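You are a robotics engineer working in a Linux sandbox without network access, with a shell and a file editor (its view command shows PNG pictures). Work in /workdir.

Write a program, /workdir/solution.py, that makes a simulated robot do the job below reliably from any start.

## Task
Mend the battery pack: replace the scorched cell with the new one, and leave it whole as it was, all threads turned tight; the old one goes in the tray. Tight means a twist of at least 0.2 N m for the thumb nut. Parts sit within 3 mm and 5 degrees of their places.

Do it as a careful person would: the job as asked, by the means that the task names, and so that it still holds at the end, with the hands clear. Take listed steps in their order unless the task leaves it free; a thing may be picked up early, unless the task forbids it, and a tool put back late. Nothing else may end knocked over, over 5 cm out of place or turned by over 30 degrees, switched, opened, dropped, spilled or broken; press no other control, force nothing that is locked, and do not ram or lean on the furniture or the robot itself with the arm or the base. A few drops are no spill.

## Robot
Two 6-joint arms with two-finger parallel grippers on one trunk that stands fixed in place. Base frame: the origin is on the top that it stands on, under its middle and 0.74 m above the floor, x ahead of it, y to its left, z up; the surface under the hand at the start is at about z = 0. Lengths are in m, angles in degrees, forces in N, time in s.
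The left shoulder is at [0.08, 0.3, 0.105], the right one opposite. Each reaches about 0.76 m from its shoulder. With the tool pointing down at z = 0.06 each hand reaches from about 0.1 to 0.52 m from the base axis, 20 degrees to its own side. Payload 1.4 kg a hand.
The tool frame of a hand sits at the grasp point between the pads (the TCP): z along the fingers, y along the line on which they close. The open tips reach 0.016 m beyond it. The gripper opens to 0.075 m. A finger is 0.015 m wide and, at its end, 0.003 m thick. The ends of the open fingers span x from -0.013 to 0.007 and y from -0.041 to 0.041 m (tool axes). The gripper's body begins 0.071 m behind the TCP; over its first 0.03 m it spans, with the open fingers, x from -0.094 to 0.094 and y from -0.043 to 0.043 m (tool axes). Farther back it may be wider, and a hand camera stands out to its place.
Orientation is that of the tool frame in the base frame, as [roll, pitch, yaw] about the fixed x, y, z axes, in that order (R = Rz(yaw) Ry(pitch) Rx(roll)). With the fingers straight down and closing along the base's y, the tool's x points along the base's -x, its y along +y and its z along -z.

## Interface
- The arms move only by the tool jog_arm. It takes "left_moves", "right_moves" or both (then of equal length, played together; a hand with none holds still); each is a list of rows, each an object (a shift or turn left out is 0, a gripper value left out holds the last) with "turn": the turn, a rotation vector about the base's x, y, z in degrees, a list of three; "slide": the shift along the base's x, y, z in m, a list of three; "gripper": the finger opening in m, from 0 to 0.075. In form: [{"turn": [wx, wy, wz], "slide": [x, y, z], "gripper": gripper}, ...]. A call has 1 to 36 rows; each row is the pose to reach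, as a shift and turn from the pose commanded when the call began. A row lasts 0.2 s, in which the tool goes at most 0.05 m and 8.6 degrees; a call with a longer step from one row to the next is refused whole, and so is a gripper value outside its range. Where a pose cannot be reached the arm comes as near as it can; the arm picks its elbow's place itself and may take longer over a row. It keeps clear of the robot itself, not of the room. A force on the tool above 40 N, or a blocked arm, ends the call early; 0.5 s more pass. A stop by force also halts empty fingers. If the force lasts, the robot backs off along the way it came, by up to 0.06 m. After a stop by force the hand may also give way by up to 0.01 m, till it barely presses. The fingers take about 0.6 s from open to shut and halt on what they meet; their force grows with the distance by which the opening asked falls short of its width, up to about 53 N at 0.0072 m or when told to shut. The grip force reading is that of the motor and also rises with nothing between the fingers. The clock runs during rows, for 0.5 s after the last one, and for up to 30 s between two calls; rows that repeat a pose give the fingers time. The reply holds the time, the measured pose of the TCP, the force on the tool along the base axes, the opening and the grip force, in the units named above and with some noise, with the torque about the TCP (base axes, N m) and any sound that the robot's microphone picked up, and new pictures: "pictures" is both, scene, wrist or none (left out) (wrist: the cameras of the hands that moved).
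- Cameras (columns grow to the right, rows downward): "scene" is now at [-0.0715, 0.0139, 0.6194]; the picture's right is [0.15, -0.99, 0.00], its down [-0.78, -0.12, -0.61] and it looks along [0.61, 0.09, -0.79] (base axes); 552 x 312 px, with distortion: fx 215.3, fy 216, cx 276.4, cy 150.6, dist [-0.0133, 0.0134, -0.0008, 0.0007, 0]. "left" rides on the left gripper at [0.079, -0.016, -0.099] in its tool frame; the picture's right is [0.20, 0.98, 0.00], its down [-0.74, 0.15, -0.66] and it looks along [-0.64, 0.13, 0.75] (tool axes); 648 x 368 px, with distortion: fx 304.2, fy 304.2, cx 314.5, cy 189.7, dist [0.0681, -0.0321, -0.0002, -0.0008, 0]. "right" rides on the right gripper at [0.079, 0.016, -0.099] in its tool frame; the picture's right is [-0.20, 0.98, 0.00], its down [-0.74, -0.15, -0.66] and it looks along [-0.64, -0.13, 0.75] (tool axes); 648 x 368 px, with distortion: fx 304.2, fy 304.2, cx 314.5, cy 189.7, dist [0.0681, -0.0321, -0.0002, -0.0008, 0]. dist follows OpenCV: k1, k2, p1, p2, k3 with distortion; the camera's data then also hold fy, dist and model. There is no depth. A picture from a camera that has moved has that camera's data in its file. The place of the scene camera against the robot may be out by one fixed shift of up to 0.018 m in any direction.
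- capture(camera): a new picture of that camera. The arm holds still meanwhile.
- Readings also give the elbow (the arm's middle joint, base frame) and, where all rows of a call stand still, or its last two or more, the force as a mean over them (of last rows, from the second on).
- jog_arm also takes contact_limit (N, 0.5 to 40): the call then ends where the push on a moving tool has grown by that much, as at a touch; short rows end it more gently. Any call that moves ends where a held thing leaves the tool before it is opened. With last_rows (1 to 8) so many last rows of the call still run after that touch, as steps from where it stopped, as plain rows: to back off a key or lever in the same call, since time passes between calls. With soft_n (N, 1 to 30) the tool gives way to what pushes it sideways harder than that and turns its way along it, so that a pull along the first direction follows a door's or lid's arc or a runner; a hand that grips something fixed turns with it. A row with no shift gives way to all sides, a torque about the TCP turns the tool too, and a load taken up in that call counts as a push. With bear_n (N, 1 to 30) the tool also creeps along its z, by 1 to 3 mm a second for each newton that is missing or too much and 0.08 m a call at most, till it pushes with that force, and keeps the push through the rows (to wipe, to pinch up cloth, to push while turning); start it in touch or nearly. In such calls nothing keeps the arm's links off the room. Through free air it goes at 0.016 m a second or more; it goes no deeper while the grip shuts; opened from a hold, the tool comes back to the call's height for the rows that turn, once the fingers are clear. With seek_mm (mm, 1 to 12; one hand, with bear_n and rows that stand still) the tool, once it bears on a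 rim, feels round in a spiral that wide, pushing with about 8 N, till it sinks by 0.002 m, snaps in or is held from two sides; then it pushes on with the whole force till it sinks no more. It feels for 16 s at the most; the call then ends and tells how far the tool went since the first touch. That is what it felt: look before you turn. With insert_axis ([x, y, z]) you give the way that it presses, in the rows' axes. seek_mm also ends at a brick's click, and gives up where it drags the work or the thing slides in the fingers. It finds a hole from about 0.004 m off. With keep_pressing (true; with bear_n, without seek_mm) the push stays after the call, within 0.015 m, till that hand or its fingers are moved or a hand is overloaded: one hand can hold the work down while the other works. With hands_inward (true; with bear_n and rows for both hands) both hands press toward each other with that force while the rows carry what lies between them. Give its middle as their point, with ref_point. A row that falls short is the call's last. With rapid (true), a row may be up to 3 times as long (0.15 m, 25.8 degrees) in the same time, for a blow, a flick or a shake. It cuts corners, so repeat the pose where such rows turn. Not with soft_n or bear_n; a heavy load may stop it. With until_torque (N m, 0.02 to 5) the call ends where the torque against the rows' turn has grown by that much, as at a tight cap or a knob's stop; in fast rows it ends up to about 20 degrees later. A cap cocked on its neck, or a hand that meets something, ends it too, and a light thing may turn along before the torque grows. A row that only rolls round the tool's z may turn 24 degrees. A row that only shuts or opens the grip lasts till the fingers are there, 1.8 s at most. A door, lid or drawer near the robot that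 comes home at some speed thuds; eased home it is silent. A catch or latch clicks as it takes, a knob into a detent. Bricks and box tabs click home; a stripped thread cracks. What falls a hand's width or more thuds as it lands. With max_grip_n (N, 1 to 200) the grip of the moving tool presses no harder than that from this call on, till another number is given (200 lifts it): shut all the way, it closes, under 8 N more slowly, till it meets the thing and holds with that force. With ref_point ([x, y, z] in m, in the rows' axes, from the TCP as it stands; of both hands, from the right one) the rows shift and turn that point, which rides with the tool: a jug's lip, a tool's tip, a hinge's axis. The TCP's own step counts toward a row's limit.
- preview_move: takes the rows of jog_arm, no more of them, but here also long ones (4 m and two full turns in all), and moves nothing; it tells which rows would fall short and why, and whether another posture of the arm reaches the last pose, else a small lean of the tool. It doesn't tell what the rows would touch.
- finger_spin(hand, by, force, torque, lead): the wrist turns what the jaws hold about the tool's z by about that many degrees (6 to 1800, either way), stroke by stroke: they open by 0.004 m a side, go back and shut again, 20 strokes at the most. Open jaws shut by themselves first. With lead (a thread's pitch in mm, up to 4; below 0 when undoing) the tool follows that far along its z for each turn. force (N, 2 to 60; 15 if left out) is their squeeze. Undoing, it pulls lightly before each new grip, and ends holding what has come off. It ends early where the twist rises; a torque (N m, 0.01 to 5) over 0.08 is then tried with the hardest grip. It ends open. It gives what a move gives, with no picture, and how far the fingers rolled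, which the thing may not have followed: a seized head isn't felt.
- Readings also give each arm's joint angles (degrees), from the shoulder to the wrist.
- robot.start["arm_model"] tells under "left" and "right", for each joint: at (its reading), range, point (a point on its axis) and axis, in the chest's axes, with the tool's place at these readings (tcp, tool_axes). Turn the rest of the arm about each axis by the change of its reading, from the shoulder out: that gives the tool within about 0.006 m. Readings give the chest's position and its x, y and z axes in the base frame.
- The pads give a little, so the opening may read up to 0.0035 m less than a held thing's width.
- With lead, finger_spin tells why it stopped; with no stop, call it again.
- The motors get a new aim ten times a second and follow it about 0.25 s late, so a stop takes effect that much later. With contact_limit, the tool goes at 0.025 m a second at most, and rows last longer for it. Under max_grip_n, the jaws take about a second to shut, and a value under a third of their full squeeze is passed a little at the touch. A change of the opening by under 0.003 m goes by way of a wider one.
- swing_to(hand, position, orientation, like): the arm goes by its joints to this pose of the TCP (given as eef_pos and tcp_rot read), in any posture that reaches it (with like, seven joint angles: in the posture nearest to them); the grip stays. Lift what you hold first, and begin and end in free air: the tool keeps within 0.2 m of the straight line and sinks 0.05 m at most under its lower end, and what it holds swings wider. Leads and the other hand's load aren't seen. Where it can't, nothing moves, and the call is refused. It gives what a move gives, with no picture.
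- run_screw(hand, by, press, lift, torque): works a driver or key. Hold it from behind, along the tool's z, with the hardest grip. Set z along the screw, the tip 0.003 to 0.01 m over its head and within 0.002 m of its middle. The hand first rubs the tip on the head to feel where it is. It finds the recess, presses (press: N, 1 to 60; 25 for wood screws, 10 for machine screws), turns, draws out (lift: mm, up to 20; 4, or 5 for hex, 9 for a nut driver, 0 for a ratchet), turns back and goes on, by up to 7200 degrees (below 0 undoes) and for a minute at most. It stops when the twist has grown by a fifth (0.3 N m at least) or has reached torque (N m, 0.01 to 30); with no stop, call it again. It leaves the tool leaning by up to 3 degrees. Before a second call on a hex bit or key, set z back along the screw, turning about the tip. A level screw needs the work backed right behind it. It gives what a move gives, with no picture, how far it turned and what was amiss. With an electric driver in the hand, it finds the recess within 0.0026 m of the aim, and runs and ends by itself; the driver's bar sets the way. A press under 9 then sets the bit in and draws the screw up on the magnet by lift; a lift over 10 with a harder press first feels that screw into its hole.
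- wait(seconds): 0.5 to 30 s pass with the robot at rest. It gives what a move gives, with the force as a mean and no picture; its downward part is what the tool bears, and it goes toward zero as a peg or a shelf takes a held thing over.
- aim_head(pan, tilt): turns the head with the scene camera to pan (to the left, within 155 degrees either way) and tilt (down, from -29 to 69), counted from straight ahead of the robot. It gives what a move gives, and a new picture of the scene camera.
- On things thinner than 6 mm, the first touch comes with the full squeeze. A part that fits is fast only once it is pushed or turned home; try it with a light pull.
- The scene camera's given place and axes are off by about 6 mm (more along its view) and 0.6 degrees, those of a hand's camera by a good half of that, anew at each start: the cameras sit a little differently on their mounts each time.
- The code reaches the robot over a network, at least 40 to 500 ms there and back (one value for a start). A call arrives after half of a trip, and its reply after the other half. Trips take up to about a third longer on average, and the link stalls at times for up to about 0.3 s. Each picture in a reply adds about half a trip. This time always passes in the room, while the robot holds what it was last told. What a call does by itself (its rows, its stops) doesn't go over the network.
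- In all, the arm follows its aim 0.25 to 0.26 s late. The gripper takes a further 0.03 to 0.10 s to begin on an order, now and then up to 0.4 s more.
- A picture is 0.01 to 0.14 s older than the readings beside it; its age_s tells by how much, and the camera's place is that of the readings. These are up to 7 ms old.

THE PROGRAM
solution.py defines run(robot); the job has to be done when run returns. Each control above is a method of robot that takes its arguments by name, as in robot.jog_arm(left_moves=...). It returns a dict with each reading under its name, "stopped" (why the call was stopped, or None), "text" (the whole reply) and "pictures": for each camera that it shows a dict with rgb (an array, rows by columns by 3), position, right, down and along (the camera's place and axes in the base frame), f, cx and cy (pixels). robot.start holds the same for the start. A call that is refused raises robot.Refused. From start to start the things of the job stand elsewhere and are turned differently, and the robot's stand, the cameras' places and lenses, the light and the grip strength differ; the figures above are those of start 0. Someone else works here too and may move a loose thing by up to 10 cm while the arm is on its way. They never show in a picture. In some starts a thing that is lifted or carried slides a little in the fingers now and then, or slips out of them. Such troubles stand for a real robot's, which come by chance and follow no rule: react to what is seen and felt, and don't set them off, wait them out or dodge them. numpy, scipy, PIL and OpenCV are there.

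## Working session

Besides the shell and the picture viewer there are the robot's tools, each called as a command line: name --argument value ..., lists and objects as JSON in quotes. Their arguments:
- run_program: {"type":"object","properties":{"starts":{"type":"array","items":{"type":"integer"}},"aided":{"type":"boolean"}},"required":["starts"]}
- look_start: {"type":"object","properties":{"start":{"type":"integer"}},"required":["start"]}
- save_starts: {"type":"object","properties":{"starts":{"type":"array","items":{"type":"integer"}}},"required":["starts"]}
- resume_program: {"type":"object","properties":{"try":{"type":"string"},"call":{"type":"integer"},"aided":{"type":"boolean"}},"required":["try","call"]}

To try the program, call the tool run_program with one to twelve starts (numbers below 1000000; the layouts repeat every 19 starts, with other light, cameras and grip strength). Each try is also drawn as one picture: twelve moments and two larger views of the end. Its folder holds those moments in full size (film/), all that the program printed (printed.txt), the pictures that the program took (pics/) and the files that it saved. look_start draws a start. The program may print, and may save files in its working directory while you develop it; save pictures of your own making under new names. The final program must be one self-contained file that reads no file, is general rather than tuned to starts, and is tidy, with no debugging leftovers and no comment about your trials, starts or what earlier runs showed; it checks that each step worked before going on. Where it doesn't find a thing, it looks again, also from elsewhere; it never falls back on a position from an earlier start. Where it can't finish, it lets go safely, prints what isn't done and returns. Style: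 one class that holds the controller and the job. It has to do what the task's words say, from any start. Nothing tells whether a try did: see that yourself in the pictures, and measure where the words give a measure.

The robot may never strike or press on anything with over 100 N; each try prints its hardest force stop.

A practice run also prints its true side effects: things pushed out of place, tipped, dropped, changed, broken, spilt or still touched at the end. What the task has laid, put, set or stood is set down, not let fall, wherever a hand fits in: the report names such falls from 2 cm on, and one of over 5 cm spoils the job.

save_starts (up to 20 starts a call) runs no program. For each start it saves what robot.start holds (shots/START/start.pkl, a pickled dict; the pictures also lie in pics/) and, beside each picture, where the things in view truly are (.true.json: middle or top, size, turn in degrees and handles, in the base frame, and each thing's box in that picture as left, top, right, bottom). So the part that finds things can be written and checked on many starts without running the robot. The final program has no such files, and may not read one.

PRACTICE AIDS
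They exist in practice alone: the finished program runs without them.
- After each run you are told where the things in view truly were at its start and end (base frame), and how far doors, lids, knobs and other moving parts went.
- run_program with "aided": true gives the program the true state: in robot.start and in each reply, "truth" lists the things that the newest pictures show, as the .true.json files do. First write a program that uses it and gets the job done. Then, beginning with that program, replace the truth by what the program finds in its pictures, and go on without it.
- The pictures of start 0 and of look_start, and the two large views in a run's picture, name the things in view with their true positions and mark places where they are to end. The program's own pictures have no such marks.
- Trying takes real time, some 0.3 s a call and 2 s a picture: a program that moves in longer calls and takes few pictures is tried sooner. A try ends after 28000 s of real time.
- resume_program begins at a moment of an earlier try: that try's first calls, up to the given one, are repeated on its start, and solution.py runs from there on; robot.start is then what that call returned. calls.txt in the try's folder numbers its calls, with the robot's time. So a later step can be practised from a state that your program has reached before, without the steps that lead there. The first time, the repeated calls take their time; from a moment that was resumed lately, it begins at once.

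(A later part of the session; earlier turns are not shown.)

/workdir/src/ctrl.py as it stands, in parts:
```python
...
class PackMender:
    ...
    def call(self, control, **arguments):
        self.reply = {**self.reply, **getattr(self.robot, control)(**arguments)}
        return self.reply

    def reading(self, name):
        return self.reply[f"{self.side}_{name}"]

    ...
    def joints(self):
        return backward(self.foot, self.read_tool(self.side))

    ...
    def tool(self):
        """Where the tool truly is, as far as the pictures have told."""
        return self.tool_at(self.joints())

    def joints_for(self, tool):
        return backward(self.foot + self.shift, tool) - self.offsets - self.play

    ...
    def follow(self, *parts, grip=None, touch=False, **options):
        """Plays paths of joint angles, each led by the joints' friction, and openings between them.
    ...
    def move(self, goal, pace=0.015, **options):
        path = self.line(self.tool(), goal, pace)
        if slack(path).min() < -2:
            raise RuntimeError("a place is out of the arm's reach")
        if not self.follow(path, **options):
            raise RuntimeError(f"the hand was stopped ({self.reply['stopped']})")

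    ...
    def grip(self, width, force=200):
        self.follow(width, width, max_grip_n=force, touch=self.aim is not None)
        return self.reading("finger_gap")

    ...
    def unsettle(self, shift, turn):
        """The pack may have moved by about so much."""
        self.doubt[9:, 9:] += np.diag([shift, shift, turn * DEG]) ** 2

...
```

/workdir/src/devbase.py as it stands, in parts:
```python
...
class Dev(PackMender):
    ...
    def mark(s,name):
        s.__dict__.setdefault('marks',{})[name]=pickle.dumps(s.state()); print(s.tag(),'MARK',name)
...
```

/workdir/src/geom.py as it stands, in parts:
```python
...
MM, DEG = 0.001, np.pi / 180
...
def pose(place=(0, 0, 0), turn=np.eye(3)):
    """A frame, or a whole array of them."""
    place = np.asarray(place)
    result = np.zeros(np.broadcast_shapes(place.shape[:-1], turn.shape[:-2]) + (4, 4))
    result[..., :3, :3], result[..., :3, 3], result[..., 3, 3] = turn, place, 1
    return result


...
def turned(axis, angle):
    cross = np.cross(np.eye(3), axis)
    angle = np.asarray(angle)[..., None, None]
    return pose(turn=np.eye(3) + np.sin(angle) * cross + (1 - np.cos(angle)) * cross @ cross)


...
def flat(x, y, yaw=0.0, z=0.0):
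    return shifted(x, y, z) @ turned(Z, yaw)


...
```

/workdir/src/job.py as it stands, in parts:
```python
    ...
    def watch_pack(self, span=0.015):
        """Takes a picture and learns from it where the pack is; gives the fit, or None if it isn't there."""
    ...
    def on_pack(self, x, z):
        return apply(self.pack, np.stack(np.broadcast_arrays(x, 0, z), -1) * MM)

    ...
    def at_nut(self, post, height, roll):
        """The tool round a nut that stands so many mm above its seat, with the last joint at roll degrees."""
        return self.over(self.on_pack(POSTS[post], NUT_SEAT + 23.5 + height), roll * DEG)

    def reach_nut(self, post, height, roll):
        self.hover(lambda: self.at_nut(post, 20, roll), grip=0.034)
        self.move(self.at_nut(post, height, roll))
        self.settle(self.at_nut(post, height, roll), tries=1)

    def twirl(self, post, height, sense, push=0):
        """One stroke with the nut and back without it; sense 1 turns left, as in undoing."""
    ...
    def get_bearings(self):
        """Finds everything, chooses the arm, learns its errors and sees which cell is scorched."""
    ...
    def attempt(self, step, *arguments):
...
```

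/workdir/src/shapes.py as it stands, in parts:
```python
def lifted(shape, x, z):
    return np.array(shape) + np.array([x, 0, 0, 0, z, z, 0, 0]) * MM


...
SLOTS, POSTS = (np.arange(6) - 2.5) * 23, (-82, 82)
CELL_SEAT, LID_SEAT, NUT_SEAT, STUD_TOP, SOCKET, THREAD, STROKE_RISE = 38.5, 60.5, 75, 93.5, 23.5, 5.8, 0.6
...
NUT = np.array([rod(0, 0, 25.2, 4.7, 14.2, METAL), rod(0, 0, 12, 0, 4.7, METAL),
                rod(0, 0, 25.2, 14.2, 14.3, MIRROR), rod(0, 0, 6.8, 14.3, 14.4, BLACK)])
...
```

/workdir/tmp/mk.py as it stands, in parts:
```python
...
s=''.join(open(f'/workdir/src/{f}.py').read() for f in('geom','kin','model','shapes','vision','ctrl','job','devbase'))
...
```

```bash
cd /workdir; cat runs/015_start8/log.txt | cut -c1-200; sed -i 's/\[-500:\]/[-300:]/' tmp/mk.py
```

```text
    truth base(208,62,47 y138 t0) cell(251,24,39 y138 t0) cell(234,39,39 y139 t180) cell(216,54,39 y139 t0) cell(313,287,33 y135 t180) cell(182,85,39 y139 t0) cell(165,100,38 y138 t180) spacer(208,62,
#46 t=204 r=2 pack 0.91 832 [ 0.9 -1.9  0.5 -0.2 -0.7  0.2] off [ 0.3  0.1 -0.7  0.3  3. ] at [208.8  61.4] 139.2
RESULT begin nut z 89.0 yaw 64 tilt 0.0 base [(138, 47.0)] J6 110 z 103.5 F [1.2, -2.3, 0.6] [0.04, 0.01, 0.05]
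#48 t=206 r=6 grip 0.022 tool [268.9   7.1 103.9] F [2.3, -1.2, -0.9] [0.02, 0.0, 0.0] gap 0.0242 14.5
RESULT gripped nut z 89.0 yaw 64 tilt 0.0 base [(138, 47.0)] J6 110 z 103.9 F [2.3, -1.2, -0.9] [0.02, 0.0, 0.0]
    truth cell(252,26,39 y139 t0) cell(218,56,39 y140 t0) nut(271,9,89 y81 t0)
RESULT turn nut z 89.0 yaw 81 tilt 0.0 base [(139, 47.0)] J6 93 z 103.9 F [0.6, -2.1, 0.3] [0.13, 0.01, 0.02]
    truth nut(270,9,89 y99 t0)
RESULT turn nut z 89.0 yaw 99 tilt 0.0 base [(139, 47.0)] J6 74 z 104.4 F [0.0, -1.0, 0.1] [0.01, -0.02, -0.03]
    truth cell(216,55,39 y139 t0) nut(270,9,89 y118 t0)
RESULT turn nut z 89.0 yaw 118 tilt 0.0 base [(139, 47.0)] J6 56 z 104.4 F [0.8, -2.1, -0.2] [0.02, 0.03, -0.01]
    truth nut(270,9,89 y137 t0)
RESULT turn nut z 89.0 yaw 137 tilt 0.0 base [(139, 47.0)] J6 38 z 104.5 F [1.2, -1.8, 1.3] [0.06, 0.09, -0.03]
    truth nut(270,9,93 y157 t0)
RESULT turn nut z 93.0 yaw 157 tilt 0.0 base [(139, 47.0)] J6 20 z 108.0 F [0.3, -2.1, 1.4] [0.03, 0.06, 0.01]
    truth nut(270,9,93 y177 t1)
RESULT turn nut z 93.0 yaw 177 tilt 1.0 base [(139, 47.0)] J6 2 z 108.1 F [-1.4, -0.4, 1.4] [0.0, -0.02, -0.02]
    truth nut(269,9,90 y-162 t1)
RESULT turn nut z 90.0 yaw -162 tilt 1.0 base [(139, 47.0)] J6 -16 z 104.9 F [-2.8, 4.9, -1.9] [-0.06, 0.0, -0.01]
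    truth nut(270,9,89 y-143 t1)
RESULT turn nut z 89.0 yaw -143 tilt 1.0 base [(139, 47.0)] J6 -34 z 103.8 F [0.4, 0.2, -0.9] [-0.04, 0.0, -0.03]
    truth nut(269,9,90 y-123 t1)
RESULT turn nut z 90.0 yaw -123 tilt 1.0 base [(139, 47.0)] J6 -52 z 103.7 F [-2.5, 3.4, -2.7] [0.0, -0.02, 0.0]
    truth nut(269,9,90 y-104 t1)
RESULT turn nut z 90.0 yaw -104 tilt 1.0 base [(139, 47.0)] J6 -70 z 103.9 F [0.1, 1.0, -0.5] [0.03, -0.04, 0.0]
    truth nut(270,9,97 y-108 t1)
RESULT pull 3 nut z 97.0 yaw -108 tilt 1.0 base [(139, 47.0)] J6 -65 z 110.8 F [-2.3, 2.9, -2.5] [0.0, -0.02, 0.02]
    truth nut(270,9,100 y-108 t1)
RESULT pull 6 nut z 100.0 yaw -108 tilt 1.0 base [(139, 47.0)] J6 -65 z 114.0 F [-1.6, 0.7, -0.5] [0.03, 0.03, -0.01]
    truth nut(270,9,102 y-108 t1)
RESULT pull 9 nut z 102.0 yaw -108 tilt 1.0 base [(139, 47.0)] J6 -65 z 116.1 F [-2.1, 3.1, -1.0] [0.0, 0.0, 0.04]
#75 t=228 r=62 MARK end
```

```bash
cd /workdir; cat > tmp/e7.py <<'E'
def nut(s,tag):
    s.call('capture',camera=s.side)
    n=[t for t in s.reply['truth'] if 'nut' in t['name']]; b=[t for t in s.reply['truth'] if 'base' in t['name']]
    n=min(n,key=lambda t:np.linalg.norm(np.array(t['centre'])-s.tool()[:3,3]))
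    print('>>',tag,'nut z %.1f yaw %.0f tilt %.1f'%(n['centre'][2]*1000,n['yaw'],n['tilt']),'base',[(round(t['yaw']),round(t['centre'][2]*1000,1)) for t in b],'J6 %.0f'%(s.joints()[5]/DEG),'z %.1f'%(s.tool()[2,3]*1000),'F',s.reading('contact_force'),s.reading('ft_torque'))
def job(s):
    s.pack=flat(0.197,-0.032,-151*DEG); s.fitted['nut 0']=lifted(NUT,POSTS[0],NUT_SEAT+6); s.unsettle(0.004,3)
    s.watch_pack(); nut(s,'begin')
    s.grip(0.022); nut(s,'gripped')
    roll=110
    for up in (2,4,6,8):
        s.follow(s.joints_for(s.at_nut(0,5.8+up,np.array([roll]*2))),touch=True); nut(s,'pull %d'%up)
    for k in range(2):
        s.follow(s.joints_for(s.at_nut(0,13.8,roll-np.array([2,4,6.]))),touch=True); roll-=6; nut(s,'turn')
E
python3 tmp/mk.py tmp/e7.py runs/014_start8 "take_nut_off 0"
```

```text
resume at call 45
```

resume_program --try "014_start8" --call 80 --aided true

```text
start 8: the program ran to its end; ended at 231 s after 16 calls; force stops 0; side effects: pack nut0 is still touched; picture: runs/016_start8/film.png
truly, at the start (base frame, m): pack base middle [0.184, -0.015, 0.047], turned -178.0 degrees; cell middle [0.577, 0.237, 0.033], turned 99.0 degrees; contact board middle [0.184, -0.015, 0.081], turned -178.0 degrees; thumb nut middle [0.266, -0.011, 0.083], turned -178.0 degrees; thumb nut middle [0.102, -0.018, 0.083], turned -178.0 degrees; pack scrap top [0.395, 0.078, 0.004], turned -121.0 degrees; cell holder middle [0.502, 0.29, 0.012], turned -135.0 degrees; tray middle [0.395, 0.078, 0.018], turned -121.0 degrees; leaflet middle [0.51, -0.118, 0.133], turned -125.0 degrees
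truly, at the end (base frame, m): pack base middle [0.207, 0.062, 0.047], turned 138.0 degrees; cell middle [0.25, 0.024, 0.039], turned 138.0 degrees; cell middle [0.233, 0.039, 0.039], turned 139.0 degrees; cell middle [0.215, 0.054, 0.039], turned 139.0 degrees; cell middle [0.313, 0.287, 0.033], turned 135.0 degrees; cell middle [0.181, 0.085, 0.039], turned 139.0 degrees; cell middle [0.164, 0.1, 0.038], turned 139.0 degrees; cell spacer middle [0.206, 0.062, 0.068], turned 138.0 degrees; contact board middle [0.206, 0.062, 0.081], turned 138.0 degrees; thumb nut middle [0.268, 0.008, 0.099], turned -53.0 degrees; thumb nut middle [0.145, 0.116, 0.083], turned 138.0 degrees; scorched cell middle [0.198, 0.07, 0.039], turned 139.0 degrees; pack scrap top [0.395, 0.078, 0.004], turned -121.0 degrees; tray middle [0.395, 0.078, 0.018], turned -121.0 degrees; leaflet middle [0.51, -0.118, 0.133], turned -125.0 degrees; cell holder middle [0.502, 0.29, 0.012], turned -135.0 degrees
```

```bash
cd /workdir; grep -v "truth" runs/016_start8/log.txt | cut -c1-200
```

```text
#46 t=215 r=6 pack poor 0.27 123 [ 2.4  1.3  1.4 -0.3 -0.3 -2.3]
>> begin nut z 89.0 yaw -64 tilt 0.0 base [(139, 47.0)] J6 110 z 105.9 F [0.3, -0.7, -0.2] [0.02, -0.01, 0.06]
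#48 t=221 r=13 grip 0.022 tool [272.6   7.2 106. ] F [0.0, -1.1, 0.1] [0.0, -0.05, 0.06] gap 0.024 9.2
>> gripped nut z 89.0 yaw -64 tilt 0.0 base [(139, 47.0)] J6 110 z 106.0 F [0.0, -1.1, 0.1] [0.0, -0.05, 0.06]
>> pull 2 nut z 91.0 yaw -64 tilt 0.0 base [(139, 47.0)] J6 110 z 107.8 F [-0.3, 2.6, -0.1] [-0.02, -0.07, 0.02]
>> pull 4 nut z 95.0 yaw -64 tilt 0.0 base [(139, 47.0)] J6 110 z 112.2 F [-0.2, 0.0, 0.2] [0.0, -0.06, 0.0]
>> pull 6 nut z 96.0 yaw -64 tilt 0.0 base [(139, 47.0)] J6 110 z 113.1 F [-0.3, 1.6, -0.9] [0.01, -0.06, -0.02]
>> pull 8 nut z 98.0 yaw -64 tilt 0.0 base [(139, 47.0)] J6 110 z 114.6 F [-0.3, 1.1, -0.2] [0.0, 0.01, 0.02]
>> turn nut z 99.0 yaw -59 tilt 0.0 base [(138, 47.0)] J6 104 z 115.5 F [0.5, 0.3, 0.6] [-0.02, -0.01, -0.03]
>> turn nut z 99.0 yaw -53 tilt 0.0 base [(138, 47.0)] J6 99 z 115.5 F [-1.0, 1.6, -0.4] [0.0, -0.01, -0.04]
#61 t=231 r=41 MARK end
```

```bash
cd /workdir; grep -n "" runs/014_start9/printed.txt | sed -n '/MARK take_nut_off 1/,$p' | grep -v "pack poor" | sed -e 's/cell([^)]*) //g' -e 's/spacer([^)]*) //g' -e 's/board([^)]*) //g' | cut -c1-170 | sed -n '18,75p'; cat tmp/t14.py
```

```text
114:#114 t=348 r=681 pack 0.88 705 [ 0.8  0.2  0.1 -0.1 -0.1  0.2] off [-0.7 -0.4 -0.4  0.6  2.3] at [ 323.9 -236.8] -2.1
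115:    truth base(324,-237,47 y-3 t0) nut(406,-241,88 y-179 t0)
116:#117 t=360 r=709 pack 0.89 735 [ 0.9  0.1 -0.1  0.1 -0.1 -0.1] off [-0.7 -0.4 -0.3  0.6  2.3] at [ 324.3 -236.7] -2.1
117:    truth nut(407,-241,88 y50 t0) old(337,-238,39 y-2 t180)
118:#120 t=371 r=738 pack 0.87 724 [ 0.8  0.1  0.4 -0.1 -0.   0.1] off [-0.7 -0.4 -0.3  0.6  2.3] at [ 325.1 -236.4] -2.0
119:    truth base(326,-237,47 y-2 t0) nut(408,-240,89 y-77 t0)
120:#123 t=383 r=765 pack 0.87 723 [ 0.8 -0.2  0.  -0.  -0.   0.4] off [-0.7 -0.4 -0.3  0.6  2.3] at [ 325.8 -236.3] -1.7
121:    truth base(366,-310,47 y60 t0) nut(407,-240,89 y137 t0)
124:Trying again: the pack has shifted under the hand
125:#128 t=409 r=817 grip 0.046 tool [ 408.  -239.4  105.9] F [-0.8, -1.5, -1.1] [0.02, -0.04, 0.05] gap 0.0459 0.0
126:#129 t=411 r=819 move [ 408.  -239.4  145.9] miss [-1.7 -0.1 -2.5 -0.2  0.6  0.4] F [-0.9, -0.4, -0.4]
127:#130 t=413 r=820 travel to [ 408. -239.  119.] [  4.  15.  89.  78.  -1. 110.] room 9 miss [ 0.7  0.5  0.7  0.3 -0.2 -0. ]
129:#132 t=425 r=836 travel to [ 292. -245.  145.] [ 14.  -5. 104.  73.  -1.  -3.] room 19 miss [ 0.1  0.2 -0.6  0.3 -0.1  0.1]
130:    truth old(372,-301,39 y60 t180)
134:#133 t=425 r=862 pack 0.90 711 [ 0.   0.  -0.  -0.  -0.4 -0. ] off [-0.7 -0.4 -0.3  0.6  2.3] at [ 364.5 -310.9] 60.2
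135:#134 t=448 r=876 travel to [ 405. -240.  119.] [  4.  14.  90.  77.  -1. 110.] room 9 miss [ 0.5 -2.1 -1.   0.1  0.4 -0.4]
136:#135 t=448 r=879 pack 0.81 545 [ 2.8  0.7  0.9 -0.  -0.3 -0.1] off [-0.7 -0.3 -0.5  0.6  2.2] at [ 365.7 -310.2] 60.2
137:#136 t=451 r=880 move [ 406.5 -239.1  104.3] miss [ 1.1  0.2  1.2  0.2 -0.4  0.1] F [-1.5, -1.0, -0.7]
138:#137 t=453 r=881 move [ 406.5 -239.1  104.3] miss [-0.2  0.5  1.2  0.  -0.2  0.1] F [-3.9, -0.4, -1.6]
139:    truth base(384,-159,47 y-72 t0) nut(591,-304,8 y-173 t0) nut(409,-237,89 y5 t0) old(387,-170,39 y-71 t180) tray(294,-10,18 y147 t0)
142:Trying again: the pack has shifted under the hand
143:#142 t=475 r=938 grip 0.046 tool [ 408.2 -239.2  103.5] F [1.7, 0.1, -0.3] [0.02, 0.05, 0.0] gap 0.046 0.1
144:#143 t=477 r=941 move [ 408.2 -239.2  143.5] miss [ 0.2  0.2 -0.8  0.   0.1  0.3] F [-2.2, 0.7, -1.2]
145:#144 t=479 r=942 travel to [ 407. -239.  119.] [  4.  15.  89.  78.  -1. 110.] room 9 miss [-1.2  1.2  0.1  0.  -0.1  0.3]
147:#146 t=490 r=957 travel to [ 330. -310.  145.] [-1.  1. 98. 73. -0. -4.] room 20 miss [ 1.4 -0.3  0.3 -0.  -0.  -0.1]
148:    truth cell(380,-148,39 y-71 t0)
151:#147 t=490 r=985 pack 0.90 452 [ 0.   0.  -0.4 -0.3 -0.1 -0. ] off [-0.7 -0.3 -0.5  0.6  2.2] at [ 382.1 -158.3] -71.2
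152:#148 t=514 r=1001 travel to [ 409. -236.  119.] [  5.  15.  88.  78.  -1. 110.] room 9 miss [ 1.1 -1.9 -3.4 -0.1  0.  -0.3]
153:#149 t=514 r=1004 pack 0.82 476 [ 1.7 -0.2  0.   0.1 -0.1 -0. ] off [-0.7 -0.2 -0.5  0.6  2.3] at [ 383.1 -158.6] -71.2
154:#150 t=516 r=1005 move [ 409.5 -236.2  104.3] miss [-0.9  0.   1.8 -0.1 -0.   0.1] F [-0.9, -0.2, -0.3]
155:#151 t=518 r=1007 move [ 409.5 -236.2  104.3] miss [-0.5  0.2  1.8 -0.  -0.  -0. ] F [1.4, 0.6, 1.4]
156:    truth base(478,-286,47 y147 t0) nut(409,-242,89 y-135 t0) old(469,-280,39 y148 t180) tray(287,-7,18 y143 t0)
159:Trying again: the pack has shifted under the hand
160:#156 t=540 r=1056 grip 0.046 tool [ 408.9 -237.5  103.4] F [-0.2, 0.4, -0.8] [0.04, 0.03, 0.04] gap 0.0458 0.0
161:#157 t=542 r=1057 move [ 408.9 -237.5  143.4] miss [-0.  -0.5 -1.2 -0.   0.2 -0. ] F [1.6, -0.2, 0.2]
162:#158 t=543 r=1059 travel to [ 410. -236.  119.] [  4.  16.  88.  78.  -1. 110.] room 9 miss [-0.6 -0.2 -1.6  0.1  0.1 -0.1]
164:#160 t=554 r=1071 travel to [ 349. -168.  145.] [25. 12. 86. 73. -2.  7.] room 21 miss [ 1.   0.2  1.3 -0.2  0.4  0.2]
168:#161 t=554 r=1092 pack 0.90 284 [ 0.   0.   1.3  0.2 -0.1 -0. ] off [-0.7 -0.2 -0.5  0.6  2.3] at [ 479.5 -285.7] 148.2
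169:#162 t=578 r=1106 travel to [ 410. -242.  119.] [  3.  16.  88.  78.  -1. 110.] room 9 miss [-0.8  0.6 -2.7  0.2 -0.1 -0.1]
170:#163 t=578 r=1109 pack 0.86 819 [ 0.2  1.1  0.7 -0.1 -0.  -0.2] off [-0.7 -0.2 -0.5  0.6  2.2] at [ 479.7 -284.8] 148.0
171:#164 t=581 r=1111 move [ 410.2 -241.4  104.3] miss [ 1.   0.7  3.4 -0.  -0.4  0.1] F [-0.2, 0.1, -0.1]
172:#165 t=582 r=1112 move [ 410.2 -241.4  104.3] miss [-1.2 -0.6  0.9 -0.1  0.2 -0. ] F [3.6, -1.2, 0.8]
173:    truth base(325,-239,47 y0 t0) nut(593,-304,8 y179 t0) nut(407,-238,89 y77 t0)
176:Traceback (most recent call last):
177:  File "solution.py", line 1478, in run
178:    try: job(s)
179:         ~~~^^^
180:  File "solution.py", line 1465, in job
181:    for k in (0,1): s.attempt(s.take_nut_off,k)
182:                    ~~~~~~~~~^^^^^^^^^^^^^^^^^^
183:  File "solution.py", line 1445, in attempt
184:    s.mark(' '.join([step.__name__]+list(map(str,a)))); return super().attempt(step,*a)
185:                                                               ~~~~~~~~~~~~~~~^^^^^^^^^
186:  File "solution.py", line 1399, in attempt
187:    return step(*arguments)
188:  File "solution.py", line 1336, in take_nut_off
189:    self.twirl(post, height, 1)
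190:    ~~~~~~~~~~^^^^^^^^^^^^^^^^^
import pickle,sys,numpy as np
from types import SimpleNamespace
def seq(run):
    L=pickle.load(open(f'/workdir/runs/{run}/log.pkl','rb')); M={k:pickle.loads(v)['n'] for k,v in L['marks'].items()}
    for post in (0,1):
        a=M.get('take_nut_off %d'%post)
        if a is None: continue
        b=M.get('take_nut_off 1' if post==0 else 'take_lid_off',9999); out=[]; tot=0; last=0
        for n,c,k,r in L['log']:
            if not(a<n<=b) or c!='capture': continue
            T=r['truth']; P=[t for t in T if t['name']=='pack base']
            if not P: continue
            P=P[0]; y=np.radians(P['yaw']); at=np.array(P['centre'][:2])+(post*2-1)*0.082*np.array([np.cos(y),np.sin(y)])
            N=[t for t in T if t['name']=='thumb nut' and np.linalg.norm(t['centre'][:2]-at)<0.01]
            if not N: continue
            rel=(N[0]['yaw']-P['yaw'])%360; d=(rel-last+30)%360-30; tot+=d; last=rel
            out.append('%d/%.0f/%d'%(tot,N[0]['centre'][2]*1000,P['yaw']))
        print(run[-7:],post,out[1],'..',' '.join(out[8:14]))
for r in sys.argv[1:]: seq(r)
```

```bash
cd /workdir; cat > tmp/e7.py <<'E'
def nut(s,tag):
    s.call('capture',camera=s.side)
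    n=[t for t in s.reply['truth'] if 'nut' in t['name']]; b=[t for t in s.reply['truth'] if 'base' in t['name']]
    n=min(n,key=lambda t:np.linalg.norm(np.array(t['centre'])-s.tool()[:3,3]))
    print('>>',tag,'nut z %.1f yaw %.0f tilt %.1f'%(n['centre'][2]*1000,n['yaw'],n['tilt']),'base',[(round(t['yaw']),round(t['centre'][2]*1000,1)) for t in b],'J6 %.0f'%(s.joints()[5]/DEG),'z %.1f'%(s.tool()[2,3]*1000),'F',s.reading('contact_force'),s.reading('ft_torque'))
    return b[0]['yaw'] if b else 139
def job(s):
    s.pack=flat(0.2096,0.0612,139.1*DEG); s.fitted['nut 0']=lifted(NUT,POSTS[0],NUT_SEAT+5.4); s.unsettle(0.002,2)
    s.watch_pack(); nut(s,'begin')
    s.grip(0.022); nut(s,'gripped')
    roll=110
    for k in range(10):
        s.follow(s.joints_for(s.at_nut(0,-1,roll-np.array([6,12,18.]))),touch=True); roll-=18
        if nut(s,'turn')>143: break
    for up in (0,2,4,6,9):
        s.follow(s.joints_for(s.at_nut(0,5.8+up,np.array([roll+5]*2))),touch=True); nut(s,'pull %d'%up)
E
python3 tmp/mk.py tmp/e7.py runs/014_start8 "take_nut_off 0"
```

```text
resume at call 45
```

resume_program --try "014_start8" --call 77 --aided true

```text
start 8: the program ran to its end; ended at 231 s after 34 calls; force stops 0; side effects: pack nut0 is still touched; picture: runs/017_start8/film.png
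truly, at the start (base frame, m): pack base middle [0.184, -0.015, 0.047], turned -178.0 degrees; cell middle [0.577, 0.237, 0.033], turned 99.0 degrees; contact board middle [0.184, -0.015, 0.081], turned -178.0 degrees; thumb nut middle [0.266, -0.011, 0.083], turned -178.0 degrees; thumb nut middle [0.102, -0.018, 0.083], turned -178.0 degrees; pack scrap top [0.395, 0.078, 0.004], turned -121.0 degrees; cell holder middle [0.502, 0.29, 0.012], turned -135.0 degrees; tray middle [0.395, 0.078, 0.018], turned -121.0 degrees; leaflet middle [0.51, -0.118, 0.133], turned -125.0 degrees
truly, at the end (base frame, m): pack base middle [0.209, 0.062, 0.047], turned 139.0 degrees; cell middle [0.252, 0.025, 0.039], turned 139.0 degrees; cell middle [0.235, 0.039, 0.039], turned 139.0 degrees; cell middle [0.217, 0.055, 0.039], turned 139.0 degrees; cell middle [0.313, 0.287, 0.033], turned 135.0 degrees; cell middle [0.183, 0.085, 0.039], turned 139.0 degrees; cell spacer middle [0.208, 0.062, 0.068], turned 139.0 degrees; contact board middle [0.208, 0.062, 0.081], turned 139.0 degrees; thumb nut middle [0.271, 0.009, 0.104], turned -109.0 degrees; thumb nut middle [0.147, 0.116, 0.083], turned 139.0 degrees; scorched cell middle [0.2, 0.07, 0.039], turned 139.0 degrees; pack scrap top [0.395, 0.078, 0.004], turned -121.0 degrees; tray middle [0.395, 0.078, 0.018], turned -121.0 degrees; leaflet middle [0.51, -0.118, 0.133], turned -125.0 degrees; cell holder middle [0.502, 0.29, 0.012], turned -135.0 degrees
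```

```bash
cd /workdir; grep -v "truth" runs/017_start8/log.txt | cut -c1-200
```

```text
#46 t=204 r=2 pack 0.91 827 [ 0.9 -1.8  0.6 -0.2 -0.7  0.2] off [ 0.3  0.1 -0.7  0.3  3. ] at [208.8  61.4] 139.2
>> begin nut z 89.0 yaw 64 tilt 0.0 base [(138, 47.0)] J6 110 z 103.5 F [0.7, -2.7, 0.3] [0.01, 0.0, 0.05]
#48 t=206 r=7 grip 0.022 tool [268.9   7.1 103.7] F [0.6, -2.0, -0.1] [0.05, 0.0, -0.04] gap 0.0241 14.3
>> gripped nut z 89.0 yaw 64 tilt 0.0 base [(138, 47.0)] J6 110 z 103.7 F [0.6, -2.0, -0.1] [0.05, 0.0, -0.04]
>> turn nut z 89.0 yaw 81 tilt 0.0 base [(139, 47.0)] J6 93 z 103.2 F [0.0, 1.3, 0.9] [0.15, 0.14, -0.1]
>> turn nut z 89.0 yaw 99 tilt 0.0 base [(139, 47.0)] J6 74 z 103.3 F [0.8, -1.6, 2.4] [0.13, 0.14, -0.01]
>> turn nut z 89.0 yaw 118 tilt 0.0 base [(139, 47.0)] J6 56 z 103.3 F [-0.8, -1.3, 2.5] [0.04, 0.02, -0.02]
>> turn nut z 89.0 yaw 137 tilt 0.0 base [(139, 47.0)] J6 38 z 103.5 F [-0.9, -0.3, 2.1] [0.04, 0.06, -0.03]
>> turn nut z 89.0 yaw 157 tilt 0.0 base [(139, 47.0)] J6 20 z 103.2 F [-1.8, 3.1, 0.1] [-0.05, -0.05, -0.01]
>> turn nut z 89.0 yaw 177 tilt 0.0 base [(139, 47.0)] J6 2 z 103.1 F [1.6, -0.4, 1.1] [0.05, 0.0, -0.04]
>> turn nut z 89.0 yaw -163 tilt 0.0 base [(139, 47.0)] J6 -16 z 103.1 F [1.7, -2.3, 1.1] [-0.04, -0.03, -0.04]
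>> turn nut z 89.0 yaw -143 tilt 0.0 base [(139, 47.0)] J6 -34 z 102.7 F [-0.2, 0.0, 0.9] [-0.03, -0.03, 0.0]
>> turn nut z 89.0 yaw -123 tilt 1.0 base [(139, 47.0)] J6 -52 z 102.5 F [1.8, -1.4, 1.9] [0.02, 0.01, -0.05]
>> turn nut z 89.0 yaw -104 tilt 1.0 base [(139, 47.0)] J6 -69 z 102.4 F [1.4, -0.7, 0.9] [-0.02, 0.02, -0.04]
>> pull 0 nut z 94.0 yaw -108 tilt 1.0 base [(139, 47.0)] J6 -65 z 107.2 F [-2.9, 1.9, -2.5] [-0.02, -0.02, 0.04]
>> pull 2 nut z 98.0 yaw -108 tilt 1.0 base [(139, 47.0)] J6 -65 z 110.9 F [-1.0, 0.0, -0.7] [-0.03, -0.01, 0.04]
>> pull 4 nut z 100.0 yaw -108 tilt 1.0 base [(139, 47.0)] J6 -65 z 113.0 F [0.4, -0.3, 0.6] [0.0, 0.04, 0.06]
>> pull 6 nut z 101.0 yaw -108 tilt 1.0 base [(139, 47.0)] J6 -65 z 114.2 F [-0.9, 1.9, -1.5] [-0.01, -0.01, 0.05]
>> pull 9 nut z 104.0 yaw -109 tilt 1.0 base [(139, 47.0)] J6 -65 z 116.7 F [-2.1, 2.8, -1.1] [-0.03, -0.04, 0.03]
#79 t=231 r=78 MARK end
```

```bash
cd /workdir; nproc; cat > tmp/e8.py <<'E'
def nut(s,tag):
    s.call('capture',camera=s.side)
    n=[t for t in s.reply['truth'] if 'nut' in t['name']]; b=[t for t in s.reply['truth'] if 'base' in t['name'] or 'board' in t['name']]
    n=min(n,key=lambda t:np.linalg.norm(np.array(t['centre'])-s.tool()[:3,3]))
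    if b: s.byaw=b[0]['yaw']
    print('>>',tag,'nut z %.1f rel %.0f tilt %.1f'%(n['centre'][2]*1000,(n['yaw']-s.byaw)%360,n['tilt']),'base',[(round(t['yaw']),round(t['centre'][2]*1000,1),t['tilt']) for t in b[:1]],'J6 %.0f'%(s.joints()[5]/DEG),'z %.1f'%(s.tool()[2,3]*1000),'F',s.reading('contact_force'),s.reading('ft_torque'),s.reply['stopped'])
    return n['centre'][2]*1000
share=np.cumsum([1,2]+[3]*7+[2,1])/27
def turn(s,h,sense,**k):
    return s.follow(0.022,s.joints_for(s.at_nut(0,h,sense*(110-220*share))),rapid=True,**k)
def back(s,h,sense):
    s.follow(0.036,s.joints_for(s.at_nut(0,h,-sense*(110-220*share))),rapid=True); s.unsettle(0.001,0.7); s.watch_pack()
def job(s):
    s.get_bearings(); s.attempt(s.bring_pack_near); s.mark('near')
    s.reach_nut(0,0,110)
    for k in range(8): s.twirl(0,0.6*(k+1),1)
    nut(s,'eight'); s.mark('eight')
    for k in range(7):
        for j in range(2):
            y=s.byaw
            ok=turn(s,5.4+0.4*j,1,until_torque=0.08); nut(s,'undo %d %d %s'%(k,j,ok))
            if abs((s.byaw-y+180)%360-180)>4: return stuck(s,(s.byaw-y+180)%360-180)
            if not ok:
                r=s.joints()[5]/DEG; s.follow(s.joints_for(s.at_nut(0,5.8,np.linspace(r,-110,int((r+110)/20)+2)[1:])),rapid=True); nut(s,'rest')
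                if abs((s.byaw-y+180)%360-180)>4: return stuck(s,(s.byaw-y+180)%360-180)
            if j==0: back(s,5.6,1)
        turn(s,3,-1); nut(s,'in 1'); back(s,5.5,-1); turn(s,3,-1); nut(s,'in 2')
    print('RESULT never stuck')
def stuck(s,d):
    print('RESULT stuck',d)
    p=s.on_pack(POSTS[0],0); s.pack=pose(p)@turned(Z,d*DEG)@pose(-p)@s.pack; s.unsettle(0.003,3)
    s.grip(0.036); s.watch_pack(); s.mark('stuck'); nut(s,'open')
    r=s.joints()[5]/DEG; s.move(s.at_nut(0,6,r)); s.grip(0.022)
    for up in (2,4,6,8):
        s.follow(s.joints_for(s.at_nut(0,5.8+up,np.array([r]*2))),touch=True); nut(s,'pull %d'%up)
    s.follow(s.joints_for(s.at_nut(0,9,np.array([r]*2))),touch=True)
    for a in list(range(20,161,20))+list(range(140,-1,-20)):
        s.follow(s.joints_for(s.at_nut(0,10,np.array([min(110,r+a)]*1))),touch=True); nut(s,'back %d'%a)
    s.follow(s.joints_for(s.at_nut(0,14,np.array([r]*2))),touch=True); nut(s,'pull')
E
python3 tmp/mk.py tmp/e8.py; python3 tmp/lay.py 2>/dev/null | head -24 | cut -c1-160
```

```text
2
0 nuts r 0.42 0.47 tray 0.37 new cell 0.42
1 nuts r 0.30 0.32 tray 0.49 new cell 0.35
2 nuts r 0.43 0.28 tray 0.40 new cell 0.20
3 nuts r 0.25 0.34 tray 0.40 new cell 0.31
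4 nuts r 0.30 0.44 tray 0.40 new cell 0.21
5 nuts r 0.35 0.38 tray 0.47 new cell 0.45
6 nuts r 0.36 0.44 tray 0.40 new cell 0.17
7 nuts r 0.39 0.39 tray 0.45 new cell 0.17
8 nuts r 0.37 0.32 tray 0.40 new cell 0.52
9 nuts r 0.24 0.40 tray 0.38 new cell 0.16
10 nuts r 0.23 0.31 tray 0.44 new cell 0.39
11 nuts r 0.32 0.47 tray 0.39 new cell 0.31
12 nuts r 0.33 0.47 tray 0.51 new cell 0.39
13 nuts r 0.37 0.44 tray 0.45 new cell 0.30
14 nuts r 0.33 0.46 tray 0.41 new cell 0.22
15 nuts r 0.23 0.30 tray 0.37 new cell 0.35
16 nuts r 0.28 0.23 tray 0.45 new cell 0.39
17 nuts r 0.43 0.27 tray 0.58 new cell 0.25
18 nuts r 0.41 0.50 tray 0.51 new cell 0.39
```

run_program --starts '[1,3,9,10,15,16,8]' --aided true

```text
start 1: the program ran to its end; ended at 326 s after 140 calls; force stops 0; side effects: pack nut0 is still touched; picture: runs/018_start1/film.png
truly, at the start (base frame, m): pack base middle [0.251, 0.069, 0.047], turned -133.0 degrees; cell middle [0.395, 0.194, 0.033], turned -62.0 degrees; cell spacer middle [0.251, 0.069, 0.067], turned -133.0 degrees; contact board middle [0.251, 0.069, 0.081], turned -133.0 degrees; thumb nut middle [0.306, 0.129, 0.083], turned -133.0 degrees; thumb nut middle [0.195, 0.008, 0.083], turned -133.0 degrees; pack scrap top [0.552, 0.297, 0.004], turned -135.0 degrees; tray middle [0.552, 0.297, 0.018], turned -135.0 degrees; cell holder middle [0.502, 0.431, 0.012], turned -135.0 degrees; leaflet middle [0.369, -0.055, 0.133], turned -140.0 degrees
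truly, at the end (base frame, m): pack base middle [0.272, 0.061, 0.048], turned -124.0 degrees; cell middle [0.395, 0.194, 0.033], turned -62.0 degrees; cell spacer middle [0.272, 0.061, 0.068], turned -124.0 degrees; contact board middle [0.272, 0.061, 0.082], turned -124.0 degrees; thumb nut middle [0.317, 0.129, 0.09], turned 167.0 degrees; thumb nut middle [0.226, -0.007, 0.083], turned -124.0 degrees; pack scrap top [0.552, 0.297, 0.004], turned -135.0 degrees; leaflet middle [0.369, -0.055, 0.133], turned -140.0 degrees; tray middle [0.552, 0.297, 0.018], turned -135.0 degrees; cell holder middle [0.502, 0.431, 0.012], turned -135.0 degrees
RESULT stuck 10.0

start 3: the program ran to its end; ended at 559 s after 134 calls; force stops 0; side effects: none; picture: runs/018_start3/film.png
truly, at the start (base frame, m): pack base middle [0.347, -0.276, 0.047], turned -48.0 degrees; cell middle [0.329, -0.14, 0.033], turned 104.0 degrees; cell spacer middle [0.347, -0.276, 0.067], turned -48.0 degrees; contact board middle [0.347, -0.276, 0.081], turned -48.0 degrees; thumb nut middle [0.292, -0.215, 0.083], turned -48.0 degrees; thumb nut middle [0.402, -0.336, 0.083], turned -48.0 degrees; pack scrap top [0.304, 0.021, 0.004], turned -45.0 degrees; tray middle [0.304, 0.021, 0.018], turned -45.0 degrees; cell holder middle [0.17, -0.028, 0.012], turned -45.0 degrees; leaflet middle [0.706, -0.157, 0.133], turned -63.0 degrees
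truly, at the end (base frame, m): pack base middle [0.32, -0.232, 0.047], turned -44.0 degrees; cell middle [0.278, -0.192, 0.039], turned -43.0 degrees; cell middle [0.329, -0.14, 0.033], turned 104.0 degrees; cell spacer middle [0.32, -0.232, 0.068], turned -44.0 degrees; contact board middle [0.321, -0.232, 0.081], turned -44.0 degrees; thumb nut middle [0.261, -0.175, 0.089], turned -45.0 degrees; thumb nut middle [0.379, -0.289, 0.083], turned -44.0 degrees; pack scrap top [0.304, 0.021, 0.004], turned -45.0 degrees; cell holder middle [0.17, -0.028, 0.012], turned -45.0 degrees; tray middle [0.304, 0.021, 0.018], turned -45.0 degrees; leaflet middle [0.706, -0.157, 0.133], turned -63.0 degrees
RESULT never stuck

start 9: the program ran to its end; ended at 439 s after 134 calls; force stops 0; side effects: pack nut0 is still touched; picture: runs/018_start9/film.png
truly, at the start (base frame, m): pack base middle [0.378, -0.263, 0.047], turned -3.0 degrees; cell middle [0.123, -0.15, 0.033], turned -90.0 degrees; cell spacer middle [0.378, -0.263, 0.067], turned -3.0 degrees; contact board middle [0.378, -0.263, 0.081], turned -3.0 degrees; thumb nut middle [0.296, -0.259, 0.083], turned -3.0 degrees; thumb nut middle [0.46, -0.266, 0.083], turned -3.0 degrees; pack scrap top [0.313, -0.016, 0.004], turned 155.0 degrees; tray middle [0.313, -0.016, 0.018], turned 155.0 degrees; cell holder middle [0.134, 0.007, 0.012], turned -45.0 degrees; leaflet middle [0.641, -0.023, 0.133], turned -48.0 degrees
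truly, at the end (base frame, m): pack base middle [0.323, -0.231, 0.047], turned -6.0 degrees; cell middle [0.266, -0.225, 0.039], turned -6.0 degrees; cell middle [0.289, -0.228, 0.039], turned -4.0 degrees; cell middle [0.312, -0.23, 0.039], turned -6.0 degrees; cell middle [0.123, -0.15, 0.033], turned -90.0 degrees; cell middle [0.358, -0.234, 0.039], turned -5.0 degrees; cell middle [0.381, -0.237, 0.038], turned -5.0 degrees; cell spacer middle [0.324, -0.231, 0.068], turned -6.0 degrees; contact board middle [0.324, -0.231, 0.081], turned -6.0 degrees; thumb nut middle [0.242, -0.223, 0.088], turned 124.0 degrees; thumb nut middle [0.405, -0.239, 0.083], turned -6.0 degrees; scorched cell middle [0.335, -0.232, 0.039], turned -5.0 degrees; pack scrap top [0.313, -0.016, 0.004], turned 155.0 degrees; tray middle [0.313, -0.016, 0.018], turned 155.0 degrees; cell holder middle [0.134, 0.007, 0.012], turned -45.0 degrees; leaflet middle [0.641, -0.023, 0.133], turned -48.0 degrees
RESULT never stuck

start 10: the program ran to its end; ended at 261 s after 81 calls; force stops 0; side effects: none; picture: runs/018_start10/film.png
truly, at the start (base frame, m): pack base middle [0.3, -0.205, 0.047], turned -38.0 degrees; cell middle [0.424, -0.147, 0.033], turned 142.0 degrees; cell spacer middle [0.3, -0.205, 0.067], turned -38.0 degrees; contact board middle [0.3, -0.205, 0.081], turned -38.0 degrees; thumb nut middle [0.236, -0.154, 0.083], turned -38.0 degrees; thumb nut middle [0.364, -0.256, 0.083], turned -38.0 degrees; pack scrap top [0.396, -0.014, 0.004], turned -59.0 degrees; tray middle [0.396, -0.014, 0.018], turned -59.0 degrees; cell holder middle [0.17, 0.042, 0.012], turned -45.0 degrees; leaflet middle [0.669, -0.017, 0.133], turned -48.0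 degrees
truly, at the end (base frame, m): pack base middle [0.311, -0.19, 0.047], turned -43.0 degrees; cell spacer middle [0.312, -0.19, 0.068], turned -43.0 degrees; contact board middle [0.312, -0.19, 0.081], turned -43.0 degrees; thumb nut middle [0.252, -0.134, 0.089], turned 22.0 degrees; pack scrap top [0.396, -0.014, 0.004], turned -59.0 degrees; tray middle [0.396, -0.014, 0.018], turned -59.0 degrees; cell holder middle [0.17, 0.042, 0.012], turned -45.0 degrees; leaflet middle [0.669, -0.017, 0.133], turned -48.0 degrees

start 15: the program ran to its end; ended at 406 s after 122 calls; force stops 0; side effects: pack nut0 is still touched; picture: runs/018_start15/film.png
truly, at the start (base frame, m): pack base middle [0.303, -0.221, 0.047], turned -42.0 degrees; cell middle [0.317, -0.057, 0.033], turned 15.0 degrees; cell spacer middle [0.303, -0.221, 0.067], turned -42.0 degrees; contact board middle [0.303, -0.221, 0.081], turned -42.0 degrees; thumb nut middle [0.243, -0.166, 0.083], turned -42.0 degrees; thumb nut middle [0.364, -0.276, 0.083], turned -42.0 degrees; pack scrap top [0.407, -0.159, 0.004], turned 127.0 degrees; tray middle [0.407, -0.159, 0.018], turned 127.0 degrees; cell holder middle [0.134, 0.007, 0.012], turned -45.0 degrees; leaflet middle [0.652, -0.07, 0.133], turned -44.0 degrees
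truly, at the end (base frame, m): pack base middle [0.357, -0.217, 0.047], turned -48.0 degrees; cell middle [0.318, -0.174, 0.039], turned -45.0 degrees; cell middle [0.334, -0.191, 0.039], turned -45.0 degrees; cell middle [0.349, -0.208, 0.039], turned -45.0 degrees; cell middle [0.317, -0.057, 0.033], turned 15.0 degrees; cell middle [0.38, -0.242, 0.039], turned -47.0 degrees; cell middle [0.396, -0.259, 0.039], turned -44.0 degrees; cell spacer middle [0.357, -0.217, 0.068], turned -48.0 degrees; contact board middle [0.357, -0.217, 0.081], turned -48.0 degrees; thumb nut middle [0.302, -0.156, 0.089], turned 82.0 degrees; thumb nut middle [0.412, -0.277, 0.083], turned -48.0 degrees; scorched cell middle [0.365, -0.225, 0.039], turned -47.0 degrees; pack scrap top [0.409, -0.157, 0.004], turned 130.0 degrees; tray middle [0.409, -0.157, 0.018], turned 130.0 degrees; cell holder middle [0.134, 0.007, 0.012], turned -45.0 degrees; leaflet middle [0.652, -0.07, 0.133], turned -44.0 degrees
RESULT never stuck

start 16: the program ran to its end; ended at 483 s after 122 calls; force stops 0; side effects: none; picture: runs/018_start16/film.png
truly, at the start (base frame, m): pack base middle [0.293, -0.233, 0.047], turned -94.0 degrees; cell middle [0.297, -0.176, 0.038], turned -94.0 degrees; cell middle [0.295, -0.199, 0.038], turned -94.0 degrees; cell middle [0.294, -0.222, 0.038], turned -94.0 degrees; cell middle [0.427, -0.178, 0.033], turned 152.0 degrees; cell middle [0.291, -0.268, 0.038], turned -94.0 degrees; cell middle [0.289, -0.291, 0.038], turned -94.0 degrees; cell spacer middle [0.293, -0.233, 0.067], turned -94.0 degrees; contact board middle [0.293, -0.233, 0.081], turned -94.0 degrees; thumb nut middle [0.299, -0.151, 0.083], turned -94.0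 degrees; thumb nut middle [0.288, -0.315, 0.083], turned -94.0 degrees; scorched cell middle [0.292, -0.245, 0.038], turned -94.0 degrees; pack scrap top [0.339, 0.057, 0.004], turned -45.0 degrees; tray middle [0.339, 0.057, 0.018], turned -45.0 degrees; cell holder middle [0.205, 0.007, 0.012], turned -45.0 degrees; leaflet middle [0.703, -0.17, 0.133], turned -53.0 degrees
truly, at the end (base frame, m): pack base middle [0.332, -0.254, 0.047], turned -59.0 degrees; cell middle [0.303, -0.204, 0.039], turned -60.0 degrees; cell middle [0.427, -0.178, 0.033], turned 152.0 degrees; cell spacer middle [0.332, -0.254, 0.068], turned -59.0 degrees; contact board middle [0.332, -0.254, 0.081], turned -59.0 degrees; thumb nut middle [0.29, -0.183, 0.089], turned -124.0 degrees; thumb nut middle [0.374, -0.325, 0.083], turned -59.0 degrees; pack scrap top [0.339, 0.057, 0.004], turned -45.0 degrees; cell holder middle [0.205, 0.007, 0.012], turned -45.0 degrees; tray middle [0.339, 0.057, 0.018], turned -45.0 degrees; leaflet middle [0.703, -0.17, 0.133], turned -53.0 degrees
RESULT never stuck

start 8: the program ran to its end; ended at 319 s after 139 calls; force stops 0; side effects: none; picture: runs/018_start8/film.png
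truly, at the start (base frame, m): pack base middle [0.184, -0.015, 0.047], turned -178.0 degrees; cell middle [0.577, 0.237, 0.033], turned 99.0 degrees; contact board middle [0.184, -0.015, 0.081], turned -178.0 degrees; thumb nut middle [0.266, -0.011, 0.083], turned -178.0 degrees; thumb nut middle [0.102, -0.018, 0.083], turned -178.0 degrees; pack scrap top [0.395, 0.078, 0.004], turned -121.0 degrees; cell holder middle [0.502, 0.29, 0.012], turned -135.0 degrees; tray middle [0.395, 0.078, 0.018], turned -121.0 degrees; leaflet middle [0.51, -0.118, 0.133], turned -125.0 degrees
truly, at the end (base frame, m): pack base middle [0.22, 0.108, 0.047], turned 169.0 degrees; cell middle [0.277, 0.096, 0.039], turned 168.0 degrees; cell middle [0.254, 0.101, 0.039], turned 169.0 degrees; cell middle [0.232, 0.105, 0.039], turned 169.0 degrees; cell middle [0.577, 0.237, 0.033], turned 99.0 degrees; cell middle [0.186, 0.114, 0.039], turned 169.0 degrees; cell middle [0.164, 0.119, 0.038], turned 169.0 degrees; cell spacer middle [0.22, 0.108, 0.068], turned 169.0 degrees; contact board middle [0.22, 0.108, 0.081], turned 169.0 degrees; thumb nut middle [0.301, 0.092, 0.089], turned 92.0 degrees; thumb nut middle [0.14, 0.124, 0.083], turned 169.0 degrees; scorched cell middle [0.209, 0.11, 0.039], turned 169.0 degrees; pack scrap top [0.395, 0.078, 0.004], turned -121.0 degrees; tray middle [0.395, 0.078, 0.018], turned -121.0 degrees; leaflet middle [0.51, -0.118, 0.133], turned -125.0 degrees; cell holder middle [0.502, 0.29, 0.012], turned -135.0 degrees
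RESULT stuck 15.0
```

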